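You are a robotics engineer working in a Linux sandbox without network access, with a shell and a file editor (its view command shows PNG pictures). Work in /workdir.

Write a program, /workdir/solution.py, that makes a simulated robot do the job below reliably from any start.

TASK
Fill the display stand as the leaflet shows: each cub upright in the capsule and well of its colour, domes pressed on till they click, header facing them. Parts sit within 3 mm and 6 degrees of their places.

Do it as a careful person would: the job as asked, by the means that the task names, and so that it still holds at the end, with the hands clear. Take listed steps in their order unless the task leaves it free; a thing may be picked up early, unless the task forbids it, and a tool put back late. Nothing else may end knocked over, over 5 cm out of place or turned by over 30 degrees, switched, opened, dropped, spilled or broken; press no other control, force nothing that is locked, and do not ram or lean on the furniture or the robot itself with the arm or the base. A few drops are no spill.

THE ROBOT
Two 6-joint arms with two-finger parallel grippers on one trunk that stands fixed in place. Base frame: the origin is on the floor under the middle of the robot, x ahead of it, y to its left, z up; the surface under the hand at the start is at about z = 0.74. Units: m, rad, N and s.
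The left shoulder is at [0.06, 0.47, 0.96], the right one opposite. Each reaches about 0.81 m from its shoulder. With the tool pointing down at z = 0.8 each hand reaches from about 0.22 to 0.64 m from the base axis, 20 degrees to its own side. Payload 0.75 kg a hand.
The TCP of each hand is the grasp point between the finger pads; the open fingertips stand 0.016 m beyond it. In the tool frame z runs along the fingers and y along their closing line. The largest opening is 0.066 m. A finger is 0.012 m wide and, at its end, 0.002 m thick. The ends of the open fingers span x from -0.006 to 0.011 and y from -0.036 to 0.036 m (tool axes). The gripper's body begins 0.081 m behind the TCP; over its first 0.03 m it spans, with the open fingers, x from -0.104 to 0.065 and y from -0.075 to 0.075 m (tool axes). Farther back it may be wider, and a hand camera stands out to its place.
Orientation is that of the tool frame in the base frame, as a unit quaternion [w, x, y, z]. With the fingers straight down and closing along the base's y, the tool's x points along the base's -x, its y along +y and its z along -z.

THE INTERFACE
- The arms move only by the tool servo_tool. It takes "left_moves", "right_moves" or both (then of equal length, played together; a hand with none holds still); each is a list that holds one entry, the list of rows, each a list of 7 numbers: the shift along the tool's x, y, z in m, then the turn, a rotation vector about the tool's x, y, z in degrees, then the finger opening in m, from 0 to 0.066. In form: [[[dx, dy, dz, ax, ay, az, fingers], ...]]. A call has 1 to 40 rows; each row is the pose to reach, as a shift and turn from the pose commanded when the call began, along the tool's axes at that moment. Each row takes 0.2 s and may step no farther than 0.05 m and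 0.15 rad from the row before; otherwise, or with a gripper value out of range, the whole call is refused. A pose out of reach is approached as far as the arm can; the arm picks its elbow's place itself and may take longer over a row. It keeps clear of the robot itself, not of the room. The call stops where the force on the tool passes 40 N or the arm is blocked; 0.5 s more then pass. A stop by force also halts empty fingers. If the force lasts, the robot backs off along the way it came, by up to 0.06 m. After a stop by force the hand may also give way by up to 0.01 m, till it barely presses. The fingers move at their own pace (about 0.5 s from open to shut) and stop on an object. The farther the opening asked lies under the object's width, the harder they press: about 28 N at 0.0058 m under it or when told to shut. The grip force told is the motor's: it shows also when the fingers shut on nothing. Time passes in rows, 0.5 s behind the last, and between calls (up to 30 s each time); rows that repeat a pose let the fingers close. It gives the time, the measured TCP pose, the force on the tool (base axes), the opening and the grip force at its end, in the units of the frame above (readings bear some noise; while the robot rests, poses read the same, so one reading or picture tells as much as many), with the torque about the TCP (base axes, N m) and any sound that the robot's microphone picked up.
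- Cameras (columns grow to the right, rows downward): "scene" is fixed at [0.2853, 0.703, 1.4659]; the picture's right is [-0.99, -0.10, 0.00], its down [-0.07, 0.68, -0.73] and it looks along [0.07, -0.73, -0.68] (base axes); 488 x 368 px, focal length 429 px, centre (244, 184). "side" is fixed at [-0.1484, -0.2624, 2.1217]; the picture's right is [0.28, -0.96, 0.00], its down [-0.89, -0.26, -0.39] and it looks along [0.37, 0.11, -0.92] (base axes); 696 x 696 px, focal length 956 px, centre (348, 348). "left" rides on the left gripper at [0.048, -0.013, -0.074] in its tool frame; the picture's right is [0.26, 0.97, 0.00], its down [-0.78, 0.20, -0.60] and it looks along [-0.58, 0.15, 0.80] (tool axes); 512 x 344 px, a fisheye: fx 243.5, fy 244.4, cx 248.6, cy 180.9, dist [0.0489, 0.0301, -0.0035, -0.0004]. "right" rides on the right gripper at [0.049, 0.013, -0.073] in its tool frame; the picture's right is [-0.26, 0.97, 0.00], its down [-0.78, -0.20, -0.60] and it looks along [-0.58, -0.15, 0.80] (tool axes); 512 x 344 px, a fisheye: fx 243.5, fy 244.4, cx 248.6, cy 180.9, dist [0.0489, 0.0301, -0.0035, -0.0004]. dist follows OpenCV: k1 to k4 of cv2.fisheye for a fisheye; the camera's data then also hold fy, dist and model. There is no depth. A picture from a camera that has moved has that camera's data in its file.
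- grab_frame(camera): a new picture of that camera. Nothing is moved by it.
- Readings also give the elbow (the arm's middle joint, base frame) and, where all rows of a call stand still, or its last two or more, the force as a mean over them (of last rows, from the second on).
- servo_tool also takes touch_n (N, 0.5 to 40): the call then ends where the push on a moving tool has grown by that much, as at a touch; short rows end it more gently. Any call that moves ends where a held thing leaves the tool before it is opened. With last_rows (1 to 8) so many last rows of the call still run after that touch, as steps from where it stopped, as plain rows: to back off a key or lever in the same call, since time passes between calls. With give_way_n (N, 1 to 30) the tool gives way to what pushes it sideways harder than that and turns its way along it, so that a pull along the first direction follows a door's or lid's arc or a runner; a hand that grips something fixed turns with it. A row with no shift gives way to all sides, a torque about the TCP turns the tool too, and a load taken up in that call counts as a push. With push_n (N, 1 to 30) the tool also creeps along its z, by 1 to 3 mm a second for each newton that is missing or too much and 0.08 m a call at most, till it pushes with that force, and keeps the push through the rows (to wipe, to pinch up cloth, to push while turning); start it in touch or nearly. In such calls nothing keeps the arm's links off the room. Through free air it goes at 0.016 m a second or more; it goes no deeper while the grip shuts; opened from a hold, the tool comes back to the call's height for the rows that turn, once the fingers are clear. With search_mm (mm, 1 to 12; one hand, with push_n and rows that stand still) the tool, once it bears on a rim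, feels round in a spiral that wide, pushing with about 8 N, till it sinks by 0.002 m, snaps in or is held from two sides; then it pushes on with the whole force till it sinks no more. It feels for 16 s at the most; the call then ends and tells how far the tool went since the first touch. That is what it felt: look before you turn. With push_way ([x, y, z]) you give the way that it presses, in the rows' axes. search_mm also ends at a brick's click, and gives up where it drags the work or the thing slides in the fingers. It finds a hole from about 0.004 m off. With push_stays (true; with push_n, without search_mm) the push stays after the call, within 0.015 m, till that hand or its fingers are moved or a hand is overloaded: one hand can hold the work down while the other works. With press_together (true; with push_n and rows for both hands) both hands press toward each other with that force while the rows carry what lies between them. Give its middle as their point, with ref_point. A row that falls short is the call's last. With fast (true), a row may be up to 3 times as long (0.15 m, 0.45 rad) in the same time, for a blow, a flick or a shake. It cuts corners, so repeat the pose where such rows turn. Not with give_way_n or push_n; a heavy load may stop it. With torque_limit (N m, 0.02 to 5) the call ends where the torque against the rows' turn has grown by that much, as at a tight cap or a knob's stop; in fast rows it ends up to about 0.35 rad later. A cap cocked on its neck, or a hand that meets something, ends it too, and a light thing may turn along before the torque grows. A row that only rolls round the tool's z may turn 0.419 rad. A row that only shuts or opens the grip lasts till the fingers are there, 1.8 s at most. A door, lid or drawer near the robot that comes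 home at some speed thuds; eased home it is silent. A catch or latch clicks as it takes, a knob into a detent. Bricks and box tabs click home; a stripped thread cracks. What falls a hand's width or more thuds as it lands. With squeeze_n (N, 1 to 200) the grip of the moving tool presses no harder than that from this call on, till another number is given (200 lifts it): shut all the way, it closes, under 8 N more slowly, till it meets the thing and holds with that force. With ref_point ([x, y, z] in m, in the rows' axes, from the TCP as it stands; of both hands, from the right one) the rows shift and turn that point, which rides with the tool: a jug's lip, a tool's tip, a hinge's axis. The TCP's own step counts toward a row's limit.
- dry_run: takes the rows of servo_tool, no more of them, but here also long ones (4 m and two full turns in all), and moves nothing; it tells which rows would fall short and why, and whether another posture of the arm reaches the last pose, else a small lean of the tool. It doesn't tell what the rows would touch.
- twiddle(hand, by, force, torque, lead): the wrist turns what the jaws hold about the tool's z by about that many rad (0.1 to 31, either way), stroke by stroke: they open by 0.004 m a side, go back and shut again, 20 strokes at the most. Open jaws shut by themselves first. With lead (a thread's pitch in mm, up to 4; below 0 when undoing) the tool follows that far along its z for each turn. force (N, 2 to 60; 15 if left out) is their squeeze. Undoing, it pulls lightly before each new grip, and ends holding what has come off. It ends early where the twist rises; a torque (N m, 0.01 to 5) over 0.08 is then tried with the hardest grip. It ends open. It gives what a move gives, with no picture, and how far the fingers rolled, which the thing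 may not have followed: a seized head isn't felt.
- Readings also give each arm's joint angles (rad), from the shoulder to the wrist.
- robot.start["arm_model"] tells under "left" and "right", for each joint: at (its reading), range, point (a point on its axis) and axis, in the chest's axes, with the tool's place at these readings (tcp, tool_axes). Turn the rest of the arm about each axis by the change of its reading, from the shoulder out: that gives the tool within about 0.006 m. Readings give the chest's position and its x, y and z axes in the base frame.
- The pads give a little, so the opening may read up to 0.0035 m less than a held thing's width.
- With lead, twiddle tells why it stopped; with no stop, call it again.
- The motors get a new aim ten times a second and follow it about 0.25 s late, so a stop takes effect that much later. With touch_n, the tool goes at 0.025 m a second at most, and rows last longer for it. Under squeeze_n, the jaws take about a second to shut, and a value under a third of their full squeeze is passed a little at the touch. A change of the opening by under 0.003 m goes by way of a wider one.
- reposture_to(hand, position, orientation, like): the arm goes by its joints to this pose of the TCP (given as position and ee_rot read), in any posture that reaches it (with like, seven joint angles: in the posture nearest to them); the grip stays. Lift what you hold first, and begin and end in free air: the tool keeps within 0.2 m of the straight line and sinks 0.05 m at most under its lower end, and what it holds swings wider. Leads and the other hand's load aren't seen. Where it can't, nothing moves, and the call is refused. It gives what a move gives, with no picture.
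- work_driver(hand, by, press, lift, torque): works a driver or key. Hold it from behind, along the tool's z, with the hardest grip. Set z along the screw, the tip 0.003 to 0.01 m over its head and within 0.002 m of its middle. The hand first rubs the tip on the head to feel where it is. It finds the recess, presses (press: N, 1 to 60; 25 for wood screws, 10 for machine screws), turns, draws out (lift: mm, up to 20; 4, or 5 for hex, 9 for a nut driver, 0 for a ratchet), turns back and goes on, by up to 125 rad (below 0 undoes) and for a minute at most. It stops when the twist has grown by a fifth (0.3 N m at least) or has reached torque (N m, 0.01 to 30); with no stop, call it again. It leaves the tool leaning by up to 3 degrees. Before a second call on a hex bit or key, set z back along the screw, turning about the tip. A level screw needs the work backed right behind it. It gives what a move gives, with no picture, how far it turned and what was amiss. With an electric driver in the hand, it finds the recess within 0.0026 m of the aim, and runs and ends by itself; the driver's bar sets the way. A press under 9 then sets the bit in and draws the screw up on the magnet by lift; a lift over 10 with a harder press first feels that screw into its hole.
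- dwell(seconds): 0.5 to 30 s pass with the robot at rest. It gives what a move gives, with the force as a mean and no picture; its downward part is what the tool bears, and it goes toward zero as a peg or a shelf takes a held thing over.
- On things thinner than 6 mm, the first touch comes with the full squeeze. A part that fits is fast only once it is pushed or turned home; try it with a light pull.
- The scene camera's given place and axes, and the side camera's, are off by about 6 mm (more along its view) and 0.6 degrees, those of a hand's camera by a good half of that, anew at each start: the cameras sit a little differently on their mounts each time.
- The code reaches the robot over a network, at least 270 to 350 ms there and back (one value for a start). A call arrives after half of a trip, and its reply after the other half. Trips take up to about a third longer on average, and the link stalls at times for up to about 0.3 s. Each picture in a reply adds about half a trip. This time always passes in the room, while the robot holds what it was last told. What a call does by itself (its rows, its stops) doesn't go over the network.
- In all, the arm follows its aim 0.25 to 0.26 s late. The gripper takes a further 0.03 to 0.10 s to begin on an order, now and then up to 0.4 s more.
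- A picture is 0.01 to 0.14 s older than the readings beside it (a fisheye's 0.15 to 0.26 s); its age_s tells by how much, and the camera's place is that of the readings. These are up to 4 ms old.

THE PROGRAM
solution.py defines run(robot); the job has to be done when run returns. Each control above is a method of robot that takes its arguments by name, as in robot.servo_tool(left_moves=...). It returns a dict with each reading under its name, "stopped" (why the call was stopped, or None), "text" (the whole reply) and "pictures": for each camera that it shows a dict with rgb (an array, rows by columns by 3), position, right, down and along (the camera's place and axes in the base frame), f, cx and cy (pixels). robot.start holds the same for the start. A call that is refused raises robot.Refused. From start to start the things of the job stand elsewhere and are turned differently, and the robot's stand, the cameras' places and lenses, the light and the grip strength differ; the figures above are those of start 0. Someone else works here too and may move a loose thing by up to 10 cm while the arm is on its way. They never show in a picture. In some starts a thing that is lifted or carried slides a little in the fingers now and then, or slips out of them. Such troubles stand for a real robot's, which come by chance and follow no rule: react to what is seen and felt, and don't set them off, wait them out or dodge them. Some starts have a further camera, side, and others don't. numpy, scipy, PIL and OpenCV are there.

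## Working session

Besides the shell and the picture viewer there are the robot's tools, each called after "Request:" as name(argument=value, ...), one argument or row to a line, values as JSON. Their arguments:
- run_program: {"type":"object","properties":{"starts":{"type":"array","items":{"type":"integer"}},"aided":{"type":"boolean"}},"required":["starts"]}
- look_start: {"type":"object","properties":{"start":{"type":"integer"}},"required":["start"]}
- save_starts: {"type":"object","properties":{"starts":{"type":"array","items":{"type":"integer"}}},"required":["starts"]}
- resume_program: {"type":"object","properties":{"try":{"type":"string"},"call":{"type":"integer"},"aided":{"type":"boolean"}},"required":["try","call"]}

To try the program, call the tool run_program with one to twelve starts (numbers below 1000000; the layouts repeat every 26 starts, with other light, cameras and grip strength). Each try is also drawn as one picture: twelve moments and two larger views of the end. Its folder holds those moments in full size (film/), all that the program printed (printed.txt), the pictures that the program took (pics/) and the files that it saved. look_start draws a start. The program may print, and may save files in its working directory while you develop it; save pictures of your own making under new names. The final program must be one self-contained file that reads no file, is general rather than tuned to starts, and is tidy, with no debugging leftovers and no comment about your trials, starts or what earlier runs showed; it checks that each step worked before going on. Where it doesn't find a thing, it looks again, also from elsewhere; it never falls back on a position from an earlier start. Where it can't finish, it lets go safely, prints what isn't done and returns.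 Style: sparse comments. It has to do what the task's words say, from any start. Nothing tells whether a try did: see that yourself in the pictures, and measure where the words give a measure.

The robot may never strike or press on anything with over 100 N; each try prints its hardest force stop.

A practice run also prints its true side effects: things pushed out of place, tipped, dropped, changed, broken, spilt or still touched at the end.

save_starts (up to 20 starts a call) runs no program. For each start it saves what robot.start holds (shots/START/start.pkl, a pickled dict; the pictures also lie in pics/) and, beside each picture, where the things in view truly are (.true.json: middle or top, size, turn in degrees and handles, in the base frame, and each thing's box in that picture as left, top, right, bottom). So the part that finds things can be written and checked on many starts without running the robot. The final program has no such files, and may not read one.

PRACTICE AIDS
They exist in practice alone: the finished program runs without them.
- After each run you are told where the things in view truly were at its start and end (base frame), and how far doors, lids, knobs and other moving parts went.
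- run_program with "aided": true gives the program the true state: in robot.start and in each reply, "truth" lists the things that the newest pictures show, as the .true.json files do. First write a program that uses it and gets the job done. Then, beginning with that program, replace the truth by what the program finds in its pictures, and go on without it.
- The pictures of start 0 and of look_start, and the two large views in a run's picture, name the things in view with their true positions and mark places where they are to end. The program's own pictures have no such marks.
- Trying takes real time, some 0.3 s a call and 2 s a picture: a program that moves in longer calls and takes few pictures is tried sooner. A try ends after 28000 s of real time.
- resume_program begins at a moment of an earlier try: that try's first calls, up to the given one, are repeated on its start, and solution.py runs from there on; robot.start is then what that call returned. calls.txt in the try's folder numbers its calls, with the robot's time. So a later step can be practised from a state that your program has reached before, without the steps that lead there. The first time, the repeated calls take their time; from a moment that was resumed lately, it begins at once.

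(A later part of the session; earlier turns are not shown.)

```bash
cd /workdir; wc -l src/*; cat build.sh; cat src/i_job*
```

```text
  110 src/a_geom.py
  222 src/b_arm.py
  120 src/c_view.py
  208 src/d_fit.py
  144 src/e_shapes.py
  138 src/f_find.py
  304 src/g_plan.py
  216 src/h_scene.py
  503 src/i_job.py
 1965 total
#!/bin/bash
# usage: build.sh [extra files appended]
cd /workdir; cat src/*.py "$@" > solution.py


# ---------------------------------------------------------------- the job

# Hand poses for looking over the table, mirrored for the right arm: x, y, z, heading and lean in degrees.
SURVEY = [(0.26, 0.50, 1.03, 0, 0), (0.40, 0.48, 1.05, 10, 5), (0.54, 0.40, 1.07, -20, 20), (0.46, 0.30, 1.04, -95, 10),
          (0.44, 0.10, 1.07, -15, 20), (0.36, 0.12, 1.04, -130, 0), (0.24, 0.08, 1.0, 0, 0), (0.28, 0.22, 1.0, -60, 20),
          (0.30, 0.10, 1.02, 45, 0)]
# The least and the most that the fingers read when they hold a part.
GAPS = {"insert": (0.048, 0.057), "cup": (0.04, 0.052), "cub": (0.014, 0.029), "dome": (0.042, 0.053), "card": (0.0006, 0.012)}
# How far a mounted part may be measured from its place: mm sideways and in height, degrees of tilt and of turn.
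# A cub's turn is set right once its capsule is closed, and the dome is then judged by the cub inside.
ALLOWED = {"insert": (1.8, 2.5, 3, 1.2), "cup": (2, 2.5, 4, 360), "cub": (2.5, 7, 7, 14), "dome": (3, 7, 7, 5.5),
           "card": (3, 3, 4, 1.5)}
# The height over its seat at which a part is lined up, and within how many degrees of tilt and of turn.
LINE_UP = {"insert": (0.011, 1.5, 0.6), "cup": (0.012, 3, 360), "cub": (0.007, 2.5, 1.5), "dome": (0.014, 2.5, 360),
           "card": (0.036, 1.2, 0.6)}
# How many mm a lowered part may be beside and above its seat when it is let go. The card need only be in its slots.
LET_GO = {"insert": (2, 3), "cup": (3, 4), "cub": (1.7, 4.5), "dome": (3.5, 7), "card": (3.5, 29)}
MOST_SURVEYS = 12
LONG = ("insert", "card")
# Squeeze in N. A cub would spring from fingers that press hard, or that open while they press.
FIRM, GENTLE, LOOSE = 200, 8, 1.5


class Job:
    def __init__(self, robot):
        self.robot, self.scene, self.observer, self.surveys = robot, Scene(), None, 0
        self.arms = [Arm(robot, side) for side in ("left", "right")]
        self.planner = Planner(self.arms, self.scene.things)
        for arm in self.arms:
            view = View(robot.start["pictures"][arm.side], arm)
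            find_mount(arm, [view])
            arm.white = view.white

    def look(self, arm):
        return View(self.robot.grab_frame(camera=arm.side)["pictures"][arm.side], arm, arm.white)

    def other(self, arm):
        return self.arms[arm is self.arms[0]]

    def carrier(self, thing):
        return next((arm for arm in self.arms if arm.held is thing), None)

    def gripping(self, arm):
        return arm.held and GAPS[arm.held.kind][0] < arm.gap < GAPS[arm.held.kind][1]

    def check_grip(self, arm):
        if arm.held and not self.gripping(arm):
            raise Trouble(f"the {arm.held} is not in the {arm.side} hand")

    def travel(self, arm, goal, opening=OPEN):
        opening = 0 if arm.held else opening
        for _ in range(3):
            arrived = arm.follow(self.planner.route(arm, goal, opening), opening)
            if not arrived:
                arm.grip(None)
            self.check_grip(arm)
            if arrived or norm(arm.miss(goal)[0]) < 0.01:
                return
            arm.nudge(0.02 * UP)
        arm.failed.append(goal)
        raise Trouble(f"the {arm.side} arm was stopped on its way")

    def rise(self, arm, height=HOVER):
        start = arm.tcp
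        arm.steer(shifted(start, 0.014 * UP))
        arm.steer(shifted(start, height * UP), turning=True)
        self.check_grip(arm)

    def park(self, arm):
        goal = pose((0.26, 0.5 * arm.sign, 1.03), pointing(0.0))
        if norm(arm.tcp[:3, 3] - goal[:3, 3]) > 0.06:
            self.travel(arm, goal)

    def survey(self):
        """Pictures of the whole table, each time from other places. The fixed camera sees behind the card."""
        if self.surveys == MOST_SURVEYS:
            raise Trouble("looking over the table again would not help")
        views, changes = [], NOISE[9 * self.surveys:] * (self.surveys > 0)
        self.surveys += 1
        for arm in self.arms:
            self.park(arm)
        for arm in self.arms:
            for (x, y, z, heading, lean), change in zip(SURVEY, changes):
                x, y = max(x + 0.015 * change[0], 0.3 if arm.held else 0.22), y + 0.04 * change[1]
                self.travel(arm, pose((x, y * arm.sign, z), pointing((heading + 20 * change[2]) * arm.sign * DEG, lean * DEG)))
                views.append(self.look(arm))
            self.park(arm)
        return views + [View(self.robot.grab_frame(camera="scene")["pictures"]["scene"])]

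    def explore(self):
        scene, views = self.scene, []
        for _ in range(3):
            views += self.survey()
            scene.find(views, [scene.stand, scene.insert])
            calibrate(self.arms, views, [thing for thing in (scene.stand, scene.insert) if thing.T is not None])
            scene.find(views, [thing for thing in scene.things if thing.T is None])
            if all(thing.T is not None for thing in (scene.stand, *scene.parts)):
                return
        if scene.stand.T is None:
            raise Trouble("the stand was not found")

    def look_around(self, point, arms):
        """Pictures of a place from three sides."""
        arm = min(arms, key=lambda arm: norm(arm.shoulder - point))
        self.park(self.other(arm))
        views, seen_along = [], [-UP]
        for _ in range(3):
            hand, _ = self.planner.vantage(arm, point, 0.3, lambda aims: sum(
                3 * np.exp(-(norm(aims - aim, axis=1) / 0.4) ** 2) for aim in seen_along[1:]) + 3 * (1 + aims[:, 2]))
            self.travel(arm, hand)
            views.append(self.look(arm))
            seen_along.append(hand[:3, :3] @ AIM)
        return views

    def take_stock(self):
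        """Finds everything that lies loose anew."""
        loose = [thing for thing in self.scene.things if not thing.mounted and not self.carrier(thing)]
        self.scene.find(self.survey(), loose)

    def search_for(self, thing):
        """Looks for a thing round its last place, then at its seat, then all over the table."""
        scene = self.scene
        if thing.T is not None:
            point = np.r_[thing.middle()[:2], TABLE]
            scene.find(self.look_around(point, self.arms), [thing], point)
        if thing.T is None and thing.kind in CLOUDS:
            thing.T = scene.goal_of(thing)
            if not any(scene.see_loose(thing, view) for view in self.look_around(thing.middle(), self.arms)):
                thing.T = None
        for absent in (thing.absent, thing.absent, []):
            if thing.T is None:
                thing.absent = absent
                self.take_stock()
        if thing.T is None:
            raise Trouble(f"the {thing} was not found")

    def find_display(self, arm):
        """Looks for the stand round its last place."""
        scene = self.scene
        last, probe = scene.stand.T, Thing("insert" if scene.insert.mounted else "stand")
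        chart = Chart(self.look_around(last[:3, 3], [arm]))
        _, T = chart.match(probe, norm(CELLS - last[:2, 3], axis=-1) < 0.13)
        poses = [T @ pose((0, 0.0112, 0))] if scene.insert.mounted else turned(T, (0, 180))
        scene.move_display(max(poses, key=lambda T: sum(sight(view, stand_edges, T)[1] for view in chart.views)))
        if sum(scene.see_display(view, 20) for view in chart.views) < 2:
            scene.move_display(last)
            raise Trouble("the stand was not found")

    def look_across(self, arm, point, T, distances):
        """Takes a hand to where its camera looks at the long side of something that stands at T, its front if it can."""
        def dislike(aims):
            return 6 * (aims @ T[:3, 0]) ** 2 + (aims @ T[:3, 1] < 0) + ((aims[:, 2] + 0.64) / 0.2) ** 2

        choices = [self.planner.vantage(arm, point, distance, dislike) for distance in distances]
        self.travel(arm, choices[np.argmin([cost + k for k, (_, cost) in enumerate(choices)])][0])

    def face_card(self, arm):
        card = self.scene.card
        self.look_across(arm, card.middle(), card.T, (0.24, 0.3, 0.36))
        return self.scene.see_card(self.look(arm))

    def push(self, arm, thing, shift):
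        """Shifts the insert by its long side with the open fingers."""
        way, planned = unit(shift), thing.T
        hand = pose(planned[:3, 3] - (INSERT[1] + 0.011) * way + 0.019 * UP, pointing(np.arctan2(way[1], way[0]), -31 * DEG))
        self.travel(arm, shifted(hand, HOVER * UP))
        if not self.scene.see_loose(thing, self.look(arm)):
            self.search_for(thing)
        elif norm((thing.T - planned)[:3, 3]) < 0.015:
            hand = shifted(hand, (thing.T - planned)[:3, 3])
            arm.steer(shifted(hand, 0.016 * UP), turning=True)
            arm.descend(hand)
            arm.steer(shifted(hand, shift + 0.006 * way))
            self.rise(arm)
            thing.T = shifted(thing.T, shift)

    def plan(self, thing):
        """The next leg for a thing. If the card stands in its way, that is picked up first."""
        card, goal = self.scene.card, self.scene.goal_of(thing)
        leg = self.planner.next_leg(thing, goal)
        if leg.cost > 4 * HOPELESS and thing is not card and card.T is not None and not self.carrier(card):
            if room_beside(thing.middle(), card.blocks()) < 0.16:
                self.pick(card, self.approach(card))
                self.park(self.carrier(card))
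                leg = self.planner.next_leg(thing, goal)
        return leg

    def approach(self, thing):
        """Plans a leg and hovers over the thing until the picture bears the plan out."""
        missed = 0
        for _ in range(5):
            if thing.T is None:
                self.search_for(thing)
            leg = self.plan(thing)
            arm, planned = leg.arm, thing.T
            if arm.held:
                self.hand_over(arm)
            self.park(self.other(arm))
            shift = self.planner.push_for(thing, leg) if thing.kind == "insert" else None
            if shift is not None:
                self.push(arm, thing, shift)
                continue
            if leg.cost > IMPOSSIBLE:
                raise Trouble(f"no hand can get at the {thing}")
            seen = thing.kind != "card" or self.face_card(arm)
            if seen:
                self.travel(arm, shifted(thing.T @ leg.hold, HOVER * UP), PINCH[thing.kind][3])
                seen = thing.kind == "card" or self.scene.see_loose(thing, self.look(arm))
            if not seen:
                thing.absent += [thing.middle()] * (missed > 0)
                missed += 1
                self.search_for(thing)
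            elif norm(apart(thing.T, planned) * (1, 1, 1, 0.1, 0.1, 0.1)) < 0.018:
                return leg
        raise Trouble(f"the {thing} could not be made out")

    def take(self, arm, thing):
        arm.grip(0, squeeze_n=GENTLE if thing.kind == "cub" else FIRM)
        thing.in_hand, thing.mounted, thing.absent, arm.held = inv(arm.tcp) @ thing.T, False, [], thing
        if thing.kind in LONG:
            thing.in_hand = squared(thing.in_hand)
            thing.T = arm.tcp @ thing.in_hand

    def pick(self, thing, leg):
        arm, scene = leg.arm, self.scene
        arm.steer(shifted(thing.T @ leg.hold, 0.014 * UP), turning=True)
        view = self.look(arm)
        if thing.kind != "card" and not scene.see_loose(thing, view, True):
            raise Trouble(f"the {thing} went out of sight")
        if arm.descend(thing.T @ leg.hold) > 0.009:
            self.rise(arm)
            raise Trouble(f"the fingers met something over the {thing}")
        foot = thing.T[:3, 3]
        self.take(arm, thing)
        self.check_grip(arm)
        if thing.kind == "card":
            # Pinched askew, the card swings square to the fingers and would push its holder along.
            arm.steer(shifted(arm.tcp, (foot - thing.T[:3, 3]) * (1, 1, 0) + 0.006 * UP))
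        self.rise(arm)
        view = self.look(arm)
        if thing.kind != "card":
            scene.see_held(arm, view)

    def hand_over(self, giver):
        """Passes the card to the other hand in the air."""
        taker, card = self.other(giver), giver.held
        self.park(taker)
        spot, hold = self.planner.passing(giver, self.scene.goal_of(card))
        self.travel(giver, spot @ inv(card.in_hand))
        if not self.face_card(taker):
            raise Trouble("the card could not be made out")
        hand, given = card.T @ hold, card.in_hand
        self.travel(taker, hand @ pose(-0.06 * UP), PINCH["card"][3])
        taker.steer(hand @ pose(-0.02 * UP), turning=True)
        self.look(taker)
        taker.steer(hand)
        self.take(taker, card)
        leaving = giver if self.gripping(taker) else taker
        leaving.held, card.in_hand = None, card.in_hand if leaving is giver else given
        leaving.grip(PINCH["card"][3])
        leaving.steer(leaving.tcp @ pose(-0.06 * UP))
        self.park(leaving)
        if leaving is taker:
            raise Trouble(f"the {taker.side} hand missed the card")

    def release(self, arm, cramped=False):
        """Lets go and lifts the hand. Inside a cup's lip, the fingers may open only a little."""
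        thing, arm.held = arm.held, None
        if thing.kind == "cub":
            arm.grip(0, squeeze_n=LOOSE)
        if cramped:
            arm.grip(max(arm.gap + 0.0032, 0.0255))
            arm.steer(shifted(arm.tcp, 0.009 * UP))
        arm.grip(PINCH[thing.kind][3])
        self.rise(arm, HOVER - 0.009 * cramped)

    def set_down(self, arm, goal):
        """Puts the held thing on the table."""
        self.travel(arm, shifted(goal @ inv(arm.held.in_hand), HOVER * UP))
        self.scene.see_held(arm, self.look(arm))
        arm.steer(shifted(goal @ inv(arm.held.in_hand), 0.012 * UP), turning=True)
        if arm.descend(shifted(goal @ inv(arm.held.in_hand), -0.005 * UP), 1) > 0.018:
            arm.bumped = True
            raise Trouble(f"the {arm.held} met something over the table")
        self.check_grip(arm)
        self.release(arm)

    def see_both(self, arm, doubt=2.5):
        """Measures the held part and the display. False if the display isn't there.
        The insert hides the display from its own hand's camera, and that camera sees the card edge on."""
        thing, scene = arm.held, self.scene
        self.check_grip(arm)
        views = [self.look(camera) for camera in (arm, self.observer) if camera]
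        if thing is not scene.card:
            scene.see_held(arm, views[0])
        if thing is scene.insert:
            scene.register(views[1], [thing])
        if not scene.see_display(views[thing is scene.insert], doubt, thing):
            return False
        if thing is scene.card:
            scene.register(views[1], scene.display)
            if not scene.see_held(arm, views[1]):
                raise Trouble("the card could not be made out in the hand")
        if self.observer and scene.see_against_display(thing, views, prior((4, 0.7, 4), (0.7, 2, 0.7), arm.tcp[:3, :3])):
            thing.in_hand = inv(arm.tcp) @ thing.T
        return True

    def holding(self, arm, place, height):
        """The hand's pose that holds its part at a height over a place on the stand."""
        return shifted(self.scene.stand.T @ place @ inv(arm.held.in_hand), height * UP)

    def bring_over(self, arm, place):
        """Carries the held part over its place. The other hand's camera watches a long part."""
        thing, stand = arm.held, self.scene.stand
        self.observer = self.other(arm) if thing.kind in LONG else None
        for _ in range(2):
            self.park(self.other(arm))
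            self.travel(arm, self.holding(arm, place, 0.08 if self.observer else HOVER))
            if self.observer:
                self.look_across(self.observer, stand.T[:3, 3] + thing.height / 2 * UP, stand.T, (0.3, 0.36, 0.42))
            if self.see_both(arm, 12):
                return
            self.find_display(self.observer or arm)
        raise Trouble("the stand could not be made out")

    def line_up(self, arm, place, height, within):
        """Steers the held part by sight until it is that near a spot over its place."""
        _, most_tilt, most_turn = LINE_UP[arm.held.kind]
        for leeway in (1, 1, 2, 2, 2):
            rotation = arm.miss(self.holding(arm, place, height))[1] / DEG
            if max(norm(rotation[:2]) / most_tilt, abs(rotation[2]) / most_turn) > leeway:
                arm.steer(self.holding(arm, place, height + 0.003), turning=True)
            arm.settle(self.holding(arm, place, height), within * 0.8, 2)
            self.see_both(arm)
            if norm(arm.miss(self.holding(arm, place, height))[0][:2]) < within:
                return

    def lower(self, arm, place):
        """Lowers the held part into its place. False if it sticks.
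        Where one end of the insert rests on the rim, it tries once more towards the other end."""
        thing, aside = arm.held, 0
        ends, (most_beside, most_above) = np.outer((-1, 1), (thing.sizes[0, 2], 0, 0)), LET_GO[thing.kind]
        for _ in range(1 + (thing.kind == "insert")):
            arm.descend(self.holding(arm, place @ pose((aside, 0, 0)), 0.021 if thing.kind == "card" else -0.003), 1)
            self.see_both(arm)
            off = 1000 * (apply(inv(self.scene.stand.T @ place) @ thing.T, ends) - ends)
            if norm(off[:, :2], axis=1).max() < most_beside and off[:, 2].max() < most_above:
                return thing.kind != "card" or self.slide_home(arm)
            aside = np.clip(0.0004 * (off[0, 2] - off[1, 2]), -0.002, 0.002)
        return False

    def slide_home(self, arm):
        """Pushed, the card would wedge. Between eased fingers it slides down its slots; if not, it is gripped again."""
        card = arm.held
        arm.grip(0.008)
        error = self.check(card, arm)
        note("slid", error)
        if error is None or error[1] < 5:
            return True
        self.take(arm, card)
        return False

    def put_in(self, arm, goal):
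        """Lines the held part up over its seat, lowers it and lets go."""
        thing, place, clicks = arm.held, inv(self.scene.stand.T) @ goal, arm.clicks
        height = LINE_UP[thing.kind][0]
        self.bring_over(arm, place)
        arm.steer(self.holding(arm, place, height + 0.02), turning=True)
        self.see_both(arm, 4)
        for _ in range(4):
            self.line_up(arm, place, height + 0.006, 0.002)
            self.line_up(arm, place, height, 0.0008)
            sag = arm.sag
            if self.lower(arm, place) or arm.clicks > clicks:
                break
            arm.steer(shifted(arm.tcp, (self.holding(arm, place, height) - arm.tcp)[2, 3] * UP))
        else:
            raise Trouble(f"the {thing} would not go into its seat")
        if thing.kind == "dome":
            for _ in range(6):
                if arm.clicks == clicks and not thing.clicked:
                    arm.bear_down(5)
            arm.unload(sag)
            thing.clicked |= arm.clicks > clicks
            self.turn_capsule(arm)
        self.release(arm, thing.kind == "cub")

    def check(self, thing, arm):
        """Looks at a seated part, or through a dome at its cub, and returns how far that is off its place."""
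        scene, views = self.scene, [self.look(camera) for camera in (arm, self.observer) if camera]
        scene.see_display(views[0], 3, thing)
        if thing.kind != "dome":
            thing.mounted = thing.kind == "cup"
            return scene.error_of(thing, views)
        cub = scene.cubs[COLOURS.index(thing.colour)]
        error, cub.T = scene.error_of(cub, views), scene.goal_of(cub)
        return error

    def turn_capsule(self, arm):
        """The click may jolt the cub round. Turns the closed capsule in its well until the cub faces the front."""
        dome = arm.held
        for _ in range(3 * dome.clicked):
            error = self.check(dome, arm)
            note("capsule", dome, error)
            if error is None or abs(error[3]) < 2.5:
                return
            goal = turned(dome.T, -np.clip(error[3], -20, 20)) @ inv(dome.in_hand)
            arm.steer(shifted(goal, 0.0015 * UP), turning=True)
            arm.descend(goal)

    def in_place(self, thing, arm):
        error = self.check(thing, arm)
        note("placed", thing, error if error is not None else np.zeros(1))
        thing.mounted = error is not None and all(abs(error) < ALLOWED[thing.kind])
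        thing.mounted &= thing.clicked or thing.kind != "dome"
        if thing.mounted or error is None:
            thing.T = self.scene.goal_of(thing)
        return thing.mounted

    def recover(self):
        """After trouble, sets down what a hand still holds and lifts the hands clear. After a bump, looks round."""
        for arm in self.arms:
            thing = arm.held
            if thing and not self.gripping(arm):
                arm.held = None
                self.rise(arm)
                self.search_for(thing)
            elif thing:
                self.rise(arm, 0.02)
        if any(arm.bumped for arm in self.arms):
            self.take_stock()
        for arm in self.arms:
            arm.bumped = False
            if arm.held and arm.held.kind != "card":
                self.set_down(arm, self.planner.spot_for(arm))

    def fetch_card(self):
        """Gets the card into a hand that can mount it and returns that arm."""
        card, planner = self.scene.card, self.planner
        if not self.carrier(card):
            self.pick(card, self.approach(card))
        goal = self.scene.goal_of(card)
        enough = planner.ends(card, goal, planner.blocks(card)).min() + 10
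        for _ in range(3):
            if planner.effort_at(self.carrier(card), goal) < enough:
                return self.carrier(card)
            self.hand_over(self.carrier(card))
        raise Trouble("no hand can bring the card to its slot")

    def fetch(self, thing):
        """Gets a part into a hand that can mount it and returns that arm and the goal, or moves the part nearer."""
        if thing is self.scene.card:
            return self.fetch_card(), self.scene.goal_of(thing)
        leg = self.approach(thing)
        self.pick(thing, leg)
        if norm(leg.goal[:3, 3] - self.scene.goal_of(thing)[:3, 3]) < 1e-6:
            return leg.arm, leg.goal
        self.set_down(leg.arm, leg.goal)
        return None, None

    def mount(self, thing):
        """Brings a part to its place, by way of the table where need be, and tries again after trouble."""
        for _ in range(8):
            try:
                self.recover()
                arm, goal = self.fetch(thing)
                if arm:
                    self.put_in(arm, goal)
                    if self.in_place(thing, arm):
                        return
                    print(f"the {thing} does not sit right")
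            except Trouble as trouble:
                print(trouble)
                if thing.T is None:
                    break
        raise Trouble(f"the {thing} could not be put in place")

    def finish(self):
        """Empties the hands and takes them clear of the work."""
        self.recover()
        for arm in sorted(self.arms, key=lambda arm: arm is not self.observer):
            if arm.held:
                slot = shifted(self.scene.holder.T, 0.006 * UP)
                self.set_down(arm, slot if self.planner.effort_at(arm, slot) < HOPELESS else self.planner.spot_for(arm))
            self.park(arm)


def run(robot):
    job = Job(robot)
    try:
        job.explore()
        for part in job.scene.parts:
            job.mount(part)
    except (Trouble, robot.Refused) as trouble:
        print(trouble)
    try:
        job.finish()
    except (Trouble, robot.Refused) as trouble:
        print(trouble)
    missing = [str(part) for part in job.scene.parts if not part.mounted]
    print("not done: " + ", ".join(missing) if missing else "done")
```

```bash
cd /workdir; cat src/b_arm*
```

```text
# ---------------------------------------------------------------- arms

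UPPER_ARM, ELBOW_BEND = np.hypot(0.3, 0.05955), np.arctan2(0.05955, 0.3)
FOREARM, HAND = 0.3, 0.1998
OPEN = 0.066
JOINT_LOW = np.array([-2.0, -1.6, 0.72, -1.9, 0.3, -2.95])
JOINT_HIGH = np.array([2.0, 1.16, 2.8, 1.9, 2.1, 2.95])
STIFFNESS = np.array([43, 265, 227, 10, 37, 10])
NOISE = np.random.default_rng(0).normal(size=(500, 6))


class Arm:
    """One arm. True joint angles are the motors' plus an offset; the left ones are mirrored to share one model."""

    def __init__(self, robot, side):
        self.robot, self.side, self.sign = robot, side, 1 if side == "left" else -1
        start = robot.start
        self.mirror = np.array([-self.sign, 1, 1, -self.sign, 1, -self.sign])
        self.shoulder = np.round(np.add(start["chest position"], start["arm_model"][side]["point"][1]), 3)
        self.offset, self.opening, self.held = np.zeros(6), OPEN, None
        self.clicks, self.bumped, self.failed = 0, False, []
        self.read(start)
        self.command = self.fk(self.motor)
        self.play = np.zeros(6)
        self.mount = self.given_mount = inv(self.command) @ camera_pose(start["pictures"][side])

    def fk(self, q):
        swing, lift, bend, roll, pitch, spin = np.moveaxis(q, -1, 0)
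        upper, fore = rz(swing) @ ry(lift + ELBOW_BEND), rz(swing) @ ry(lift + bend)
        rot = fore @ rz(roll) @ ry(pitch) @ rz(spin)
        return pose(self.shoulder + upper[..., 2] * UPPER_ARM + fore[..., 2] * FOREARM + rot[..., 2] * HAND, rot)

    def ik(self, T):
        """Joint angles for one pose or many; the arm is stretched towards those out of reach."""
        w = T[..., :3, 3] - T[..., :3, 2] * HAND - self.shoulder
        far = np.clip(norm(w, axis=-1), 0.02, UPPER_ARM + FOREARM - 1e-9)
        swing = np.arctan2(w[..., 1], w[..., 0])
        lift = np.arctan2(np.hypot(w[..., 0], w[..., 1]), w[..., 2])
        lift = lift - np.arccos((UPPER_ARM ** 2 + far ** 2 - FOREARM ** 2) / (2 * UPPER_ARM * far))
        bend = np.pi - np.arccos((UPPER_ARM ** 2 + FOREARM ** 2 - far ** 2) / (2 * UPPER_ARM * FOREARM))
        m = np.swapaxes(rz(swing) @ ry(lift + bend), -1, -2) @ T[..., :3, :3]
        return np.stack([swing, lift - ELBOW_BEND, bend + ELBOW_BEND, np.arctan2(m[..., 1, 2], m[..., 0, 2]),
                         np.arccos(np.clip(m[..., 2, 2], -1, 1)), np.arctan2(m[..., 2, 1], -m[..., 2, 0])], -1)

    def jacobian(self, q):
        return np.array([self.fk(q + 1e-5 * e)[:3, 3] - self.fk(q)[:3, 3] for e in np.eye(6)]).T / 1e-5

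    def slack(self, T):
        """The least angle between a joint and its working limit at a pose."""
        motor = self.ik(T) - self.offset
        return np.minimum(motor - JOINT_LOW, JOINT_HIGH - motor).min(-1)

    def bearing(self, point):
        return np.arctan2(point[..., 1] - self.shoulder[1], point[..., 0] - self.shoulder[0])

    def read(self, reply):
        """Takes over the readings; the finer position reading refines the coarse joint readings."""
        q = np.delete(reply[self.side + "_joint angles"], 2) * self.mirror
        J, rest = self.jacobian(q), reply[self.side + "_position"] - self.fk(q)[:3, 3]
        self.motor = q + J.T @ np.linalg.solve(J @ J.T + 0.002 * np.eye(3), rest)
        self.reply, self.gap = reply, reply[self.side + "_finger_gap"]
        if self.held:
            self.held.T = self.tcp @ self.held.in_hand
        self.clicks += "snap" in str(reply.get("heard"))
        self.bumped |= any(word in str(reply.get("stopped")) for word in ("force", "blocked"))

    @property
    def tcp(self):
        return self.fk(self.motor + self.offset)

    def as_read(self, T):
        return self.fk(self.ik(T) - self.offset)

    @property
    def tip(self):
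        """The point that is steered, in the tool's frame: the foot of what the hand holds."""
        return self.held.in_hand[:, 3] if self.held else np.eye(4)[3]

    @property
    def sag(self):
        """The middle of each joint's band, as it shows while the hand is in free air."""
        return self.ik(self.command) - self.motor - self.play * self.band / 2

    @property
    def band(self):
        """Friction: a joint stands still while its command moves within a band of this width."""
        return np.array([0.57, 3.5 * self.polar(self.tcp)[0], 0.75, 0.15, 0.15, 0.5]) * DEG

    def send(self, commands, opening=None, **options):
        """Plays commanded poses as rows. False if the robot stopped or fell short on the way."""
        self.opening = self.opening if opening is None else float(np.clip(opening, 0, OPEN))
        commands, before, aims = list(commands), self.motor, self.ik(np.array([self.command, *commands]))
        while commands:
            rows, last = [], np.zeros(6)
            while len(rows) < min(40, len(commands)) and norm(last[3:]) < 2.4:
                k = len(rows)
                x = untwist(inv(self.command) @ commands[k])
                if norm(x[:3] - last[:3]) > 0.048 or norm(x[3:] - last[3:]) > 0.145:
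                    commands.insert(k, self.command @ twist((x + last) / 2))
                    continue
                rows.append([*x[:3].tolist(), *np.degrees(x[3:]).tolist(), self.opening])
                last = x
            self.read(self.robot.servo_tool(**{self.side + "_moves": [rows]}, **options))
            self.command, commands = commands[len(rows) - 1], commands[len(rows):]
            if self.reply["stopped"] or "out of reach" in self.reply["text"]:
                self.command, self.play = self.fk(self.motor), np.zeros(6)
                return False
        self.track_play(np.diff(aims, axis=0), self.motor - before)
        return True

    def track_play(self, steps, moved):
        """Keeps where each joint's command lies in its band, from -1 to 1."""
        half, net = self.band / 2, steps.sum(0)
        slid = (np.abs(moved) > 0.15 * DEG) & (moved * net > 0)
        seen = np.where(slid, np.sign(moved), np.clip(self.play + (net - moved) / half, -1, 1))
        for step in steps:
            self.play = np.clip(self.play + step / half, -1, 1)
        self.play = np.where(np.abs(steps).sum(0) < np.abs(net) + 0.1 * DEG, seen, self.play)

    def polar(self, T):
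        """A pose as the wrist's distance and bearing from the shoulder, height, relative heading, lean and roll."""
        wrist = T[:3, 3] - T[:3, 2] * HAND
        heading, roll = np.arctan2(-T[0, 1], T[1, 1]), np.arcsin(T[2, 1])
        lean = np.arctan2(-T[2, 0], -T[2, 2])
        return np.array([norm((wrist - self.shoulder)[:2]), self.bearing(wrist), T[2, 3],
                         wrap(heading - self.bearing(wrist)), lean, roll])

    def from_polar(self, polar):
        far, bearing, z, heading, lean, roll = np.moveaxis(polar, -1, 0)
        rot = rz(bearing + heading) @ rx(roll) @ pointing(0.0, lean)
        p = self.shoulder + far[..., None] * rz(bearing)[..., 0] + rot[..., 2] * HAND
        p[..., 2] = z
        return pose(p, rot)

    def sweep(self, stations, step=0.035):
        """Poses through polar stations, a row apart, easing in and out."""
        stations = np.array(stations)
        s = np.linspace(0, len(stations) - 1, 20 * len(stations))
        fine = np.array([np.interp(s, range(len(stations)), column) for column in stations.T]).T
        poses = self.from_polar(fine)
        change = np.maximum(norm(np.diff(poses[:, :3, 3], axis=0), axis=1),
                            0.2 * norm(np.diff(poses[:, :3, :3], axis=0), axis=(1, 2)))
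        along = np.r_[0, np.cumsum(change + 1e-9)]
        s = np.linspace(0, 1, int(1.3 * along[-1] / step) + 3)[1:]
        s = (0.6 * s * s * (3 - 2 * s) + 0.4 * s) * along[-1]
        return self.from_polar(np.array([np.interp(s, along, column) for column in fine.T]).T)

    def follow(self, poses, opening=None):
        return self.send([self.as_read(T) for T in poses] + [self.as_read(poses[-1])], opening)

    def nudge(self, shift, **options):
        """Shifts the command, in base axes."""
        count = int(norm(shift) / 0.008) + 1
        shares = np.minimum(np.arange(1, count + 3) / count, 1)
        return self.send([shifted(self.command, s * np.array(shift)) for s in shares], **options)

    def miss(self, goal):
        """The shift and the turn that would take the hand to a pose."""
        goal, here = self.as_read(goal), self.fk(self.motor)
        return (goal - here)[:3] @ self.tip, turn_vector(goal[:3, :3] @ here[:3, :3].T)

    def command_for(self, wanted, rot):
        """The command with given axes that, for all the doubt about the friction, best shifts the hand as wanted."""
        gaps = np.array([1 - self.play, -1 - self.play])[:, None] * self.band / 2
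        upper, lower = gaps + NOISE[:32].reshape(2, 16, 6) * (0.2 * np.abs(gaps) + 0.03 * DEG)
        command = pose(self.command[:3] @ self.tip - rot @ self.tip[:3], rot)
        aim, shift = self.ik(self.command), wanted
        for spread in (0.006, 0.002, 0.0007, 0.0002):
            shifts = shift + spread * NOISE[:, :3] * (np.arange(len(NOISE)) > 0)[:, None]
            step = (self.ik(shifted(command, shifts)) - aim)[:, None]
            moved = np.maximum(step - upper, 0) + np.minimum(step - lower, 0)
            reached = (self.fk(self.motor + moved) - self.fk(self.motor))[..., :3, :] @ self.tip
            cost = ((reached - wanted) ** 2 @ (1, 1, 0.4)).mean(1) + 0.002 * ((shifts - wanted) ** 2).sum(1)
            shift = shifts[cost.argmin()]
        return shifted(command, shift)

    def steer(self, goal, turning=False, **options):
        """Takes the hand straight to a pose or, without turning, to its position."""
        wanted, rot = self.miss(goal)[0], self.command[:3, :3]
        if turning:
            move = self.ik(goal) - self.offset - self.motor
            slack = (np.clip(move / (0.2 * DEG), -1, 1) - self.play) * self.band / 2
            rot = self.fk(self.ik(self.command) + move + slack)[:3, :3]
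        last = self.command_for(wanted, rot)
        first = self.command_for(0.003 * unit(wanted), self.command[:3, :3]) if norm(wanted) > 0.007 else last
        way = untwist(inv(first) @ last)
        shares = np.linspace(0, 1, int(np.ceil(max(norm(way[:3]), 0.2 * norm(way[3:])) / 0.008)) + 1)
        return self.send([first @ twist(s * way) for s in shares] + [last] * 3, **options)

    def settle(self, goal, within, tries=3):
        """Steers until the hand is that near a position, or twice that in height."""
        for _ in range(tries):
            if norm(self.miss(goal)[0] * (1, 1, 0.5)) > within and not self.steer(goal):
                return False
        return True

    def bear_down(self, force):
        """Adds to the downward push of a hand that rests on something, without pushing it sideways."""
        J = self.jacobian(self.motor)
        return self.nudge(-force * (J / STIFFNESS) @ J[2])

    def unload(self, sag):
        """Takes back a push, so that the hand stays where it is when it lets go."""
        self.send([self.fk(self.motor + sag)] * 3)
        self.play = np.zeros(6)

    def descend(self, goal, tries=2):
        """Lowers the hand to a position or till it meets something. Returns how far above it the hand stays."""
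        sag = self.sag
        for _ in range(tries):
            self.steer(goal)
            shift = self.miss(goal)[0]
            if shift[2] < -0.001:
                self.unload(sag)
            if norm(shift * (1, 1, 0.7)) < 0.001:
                break
        return -self.miss(goal)[0][2]

    def grip(self, opening, **options):
        return self.send([self.command] * 3, opening, **options)
```

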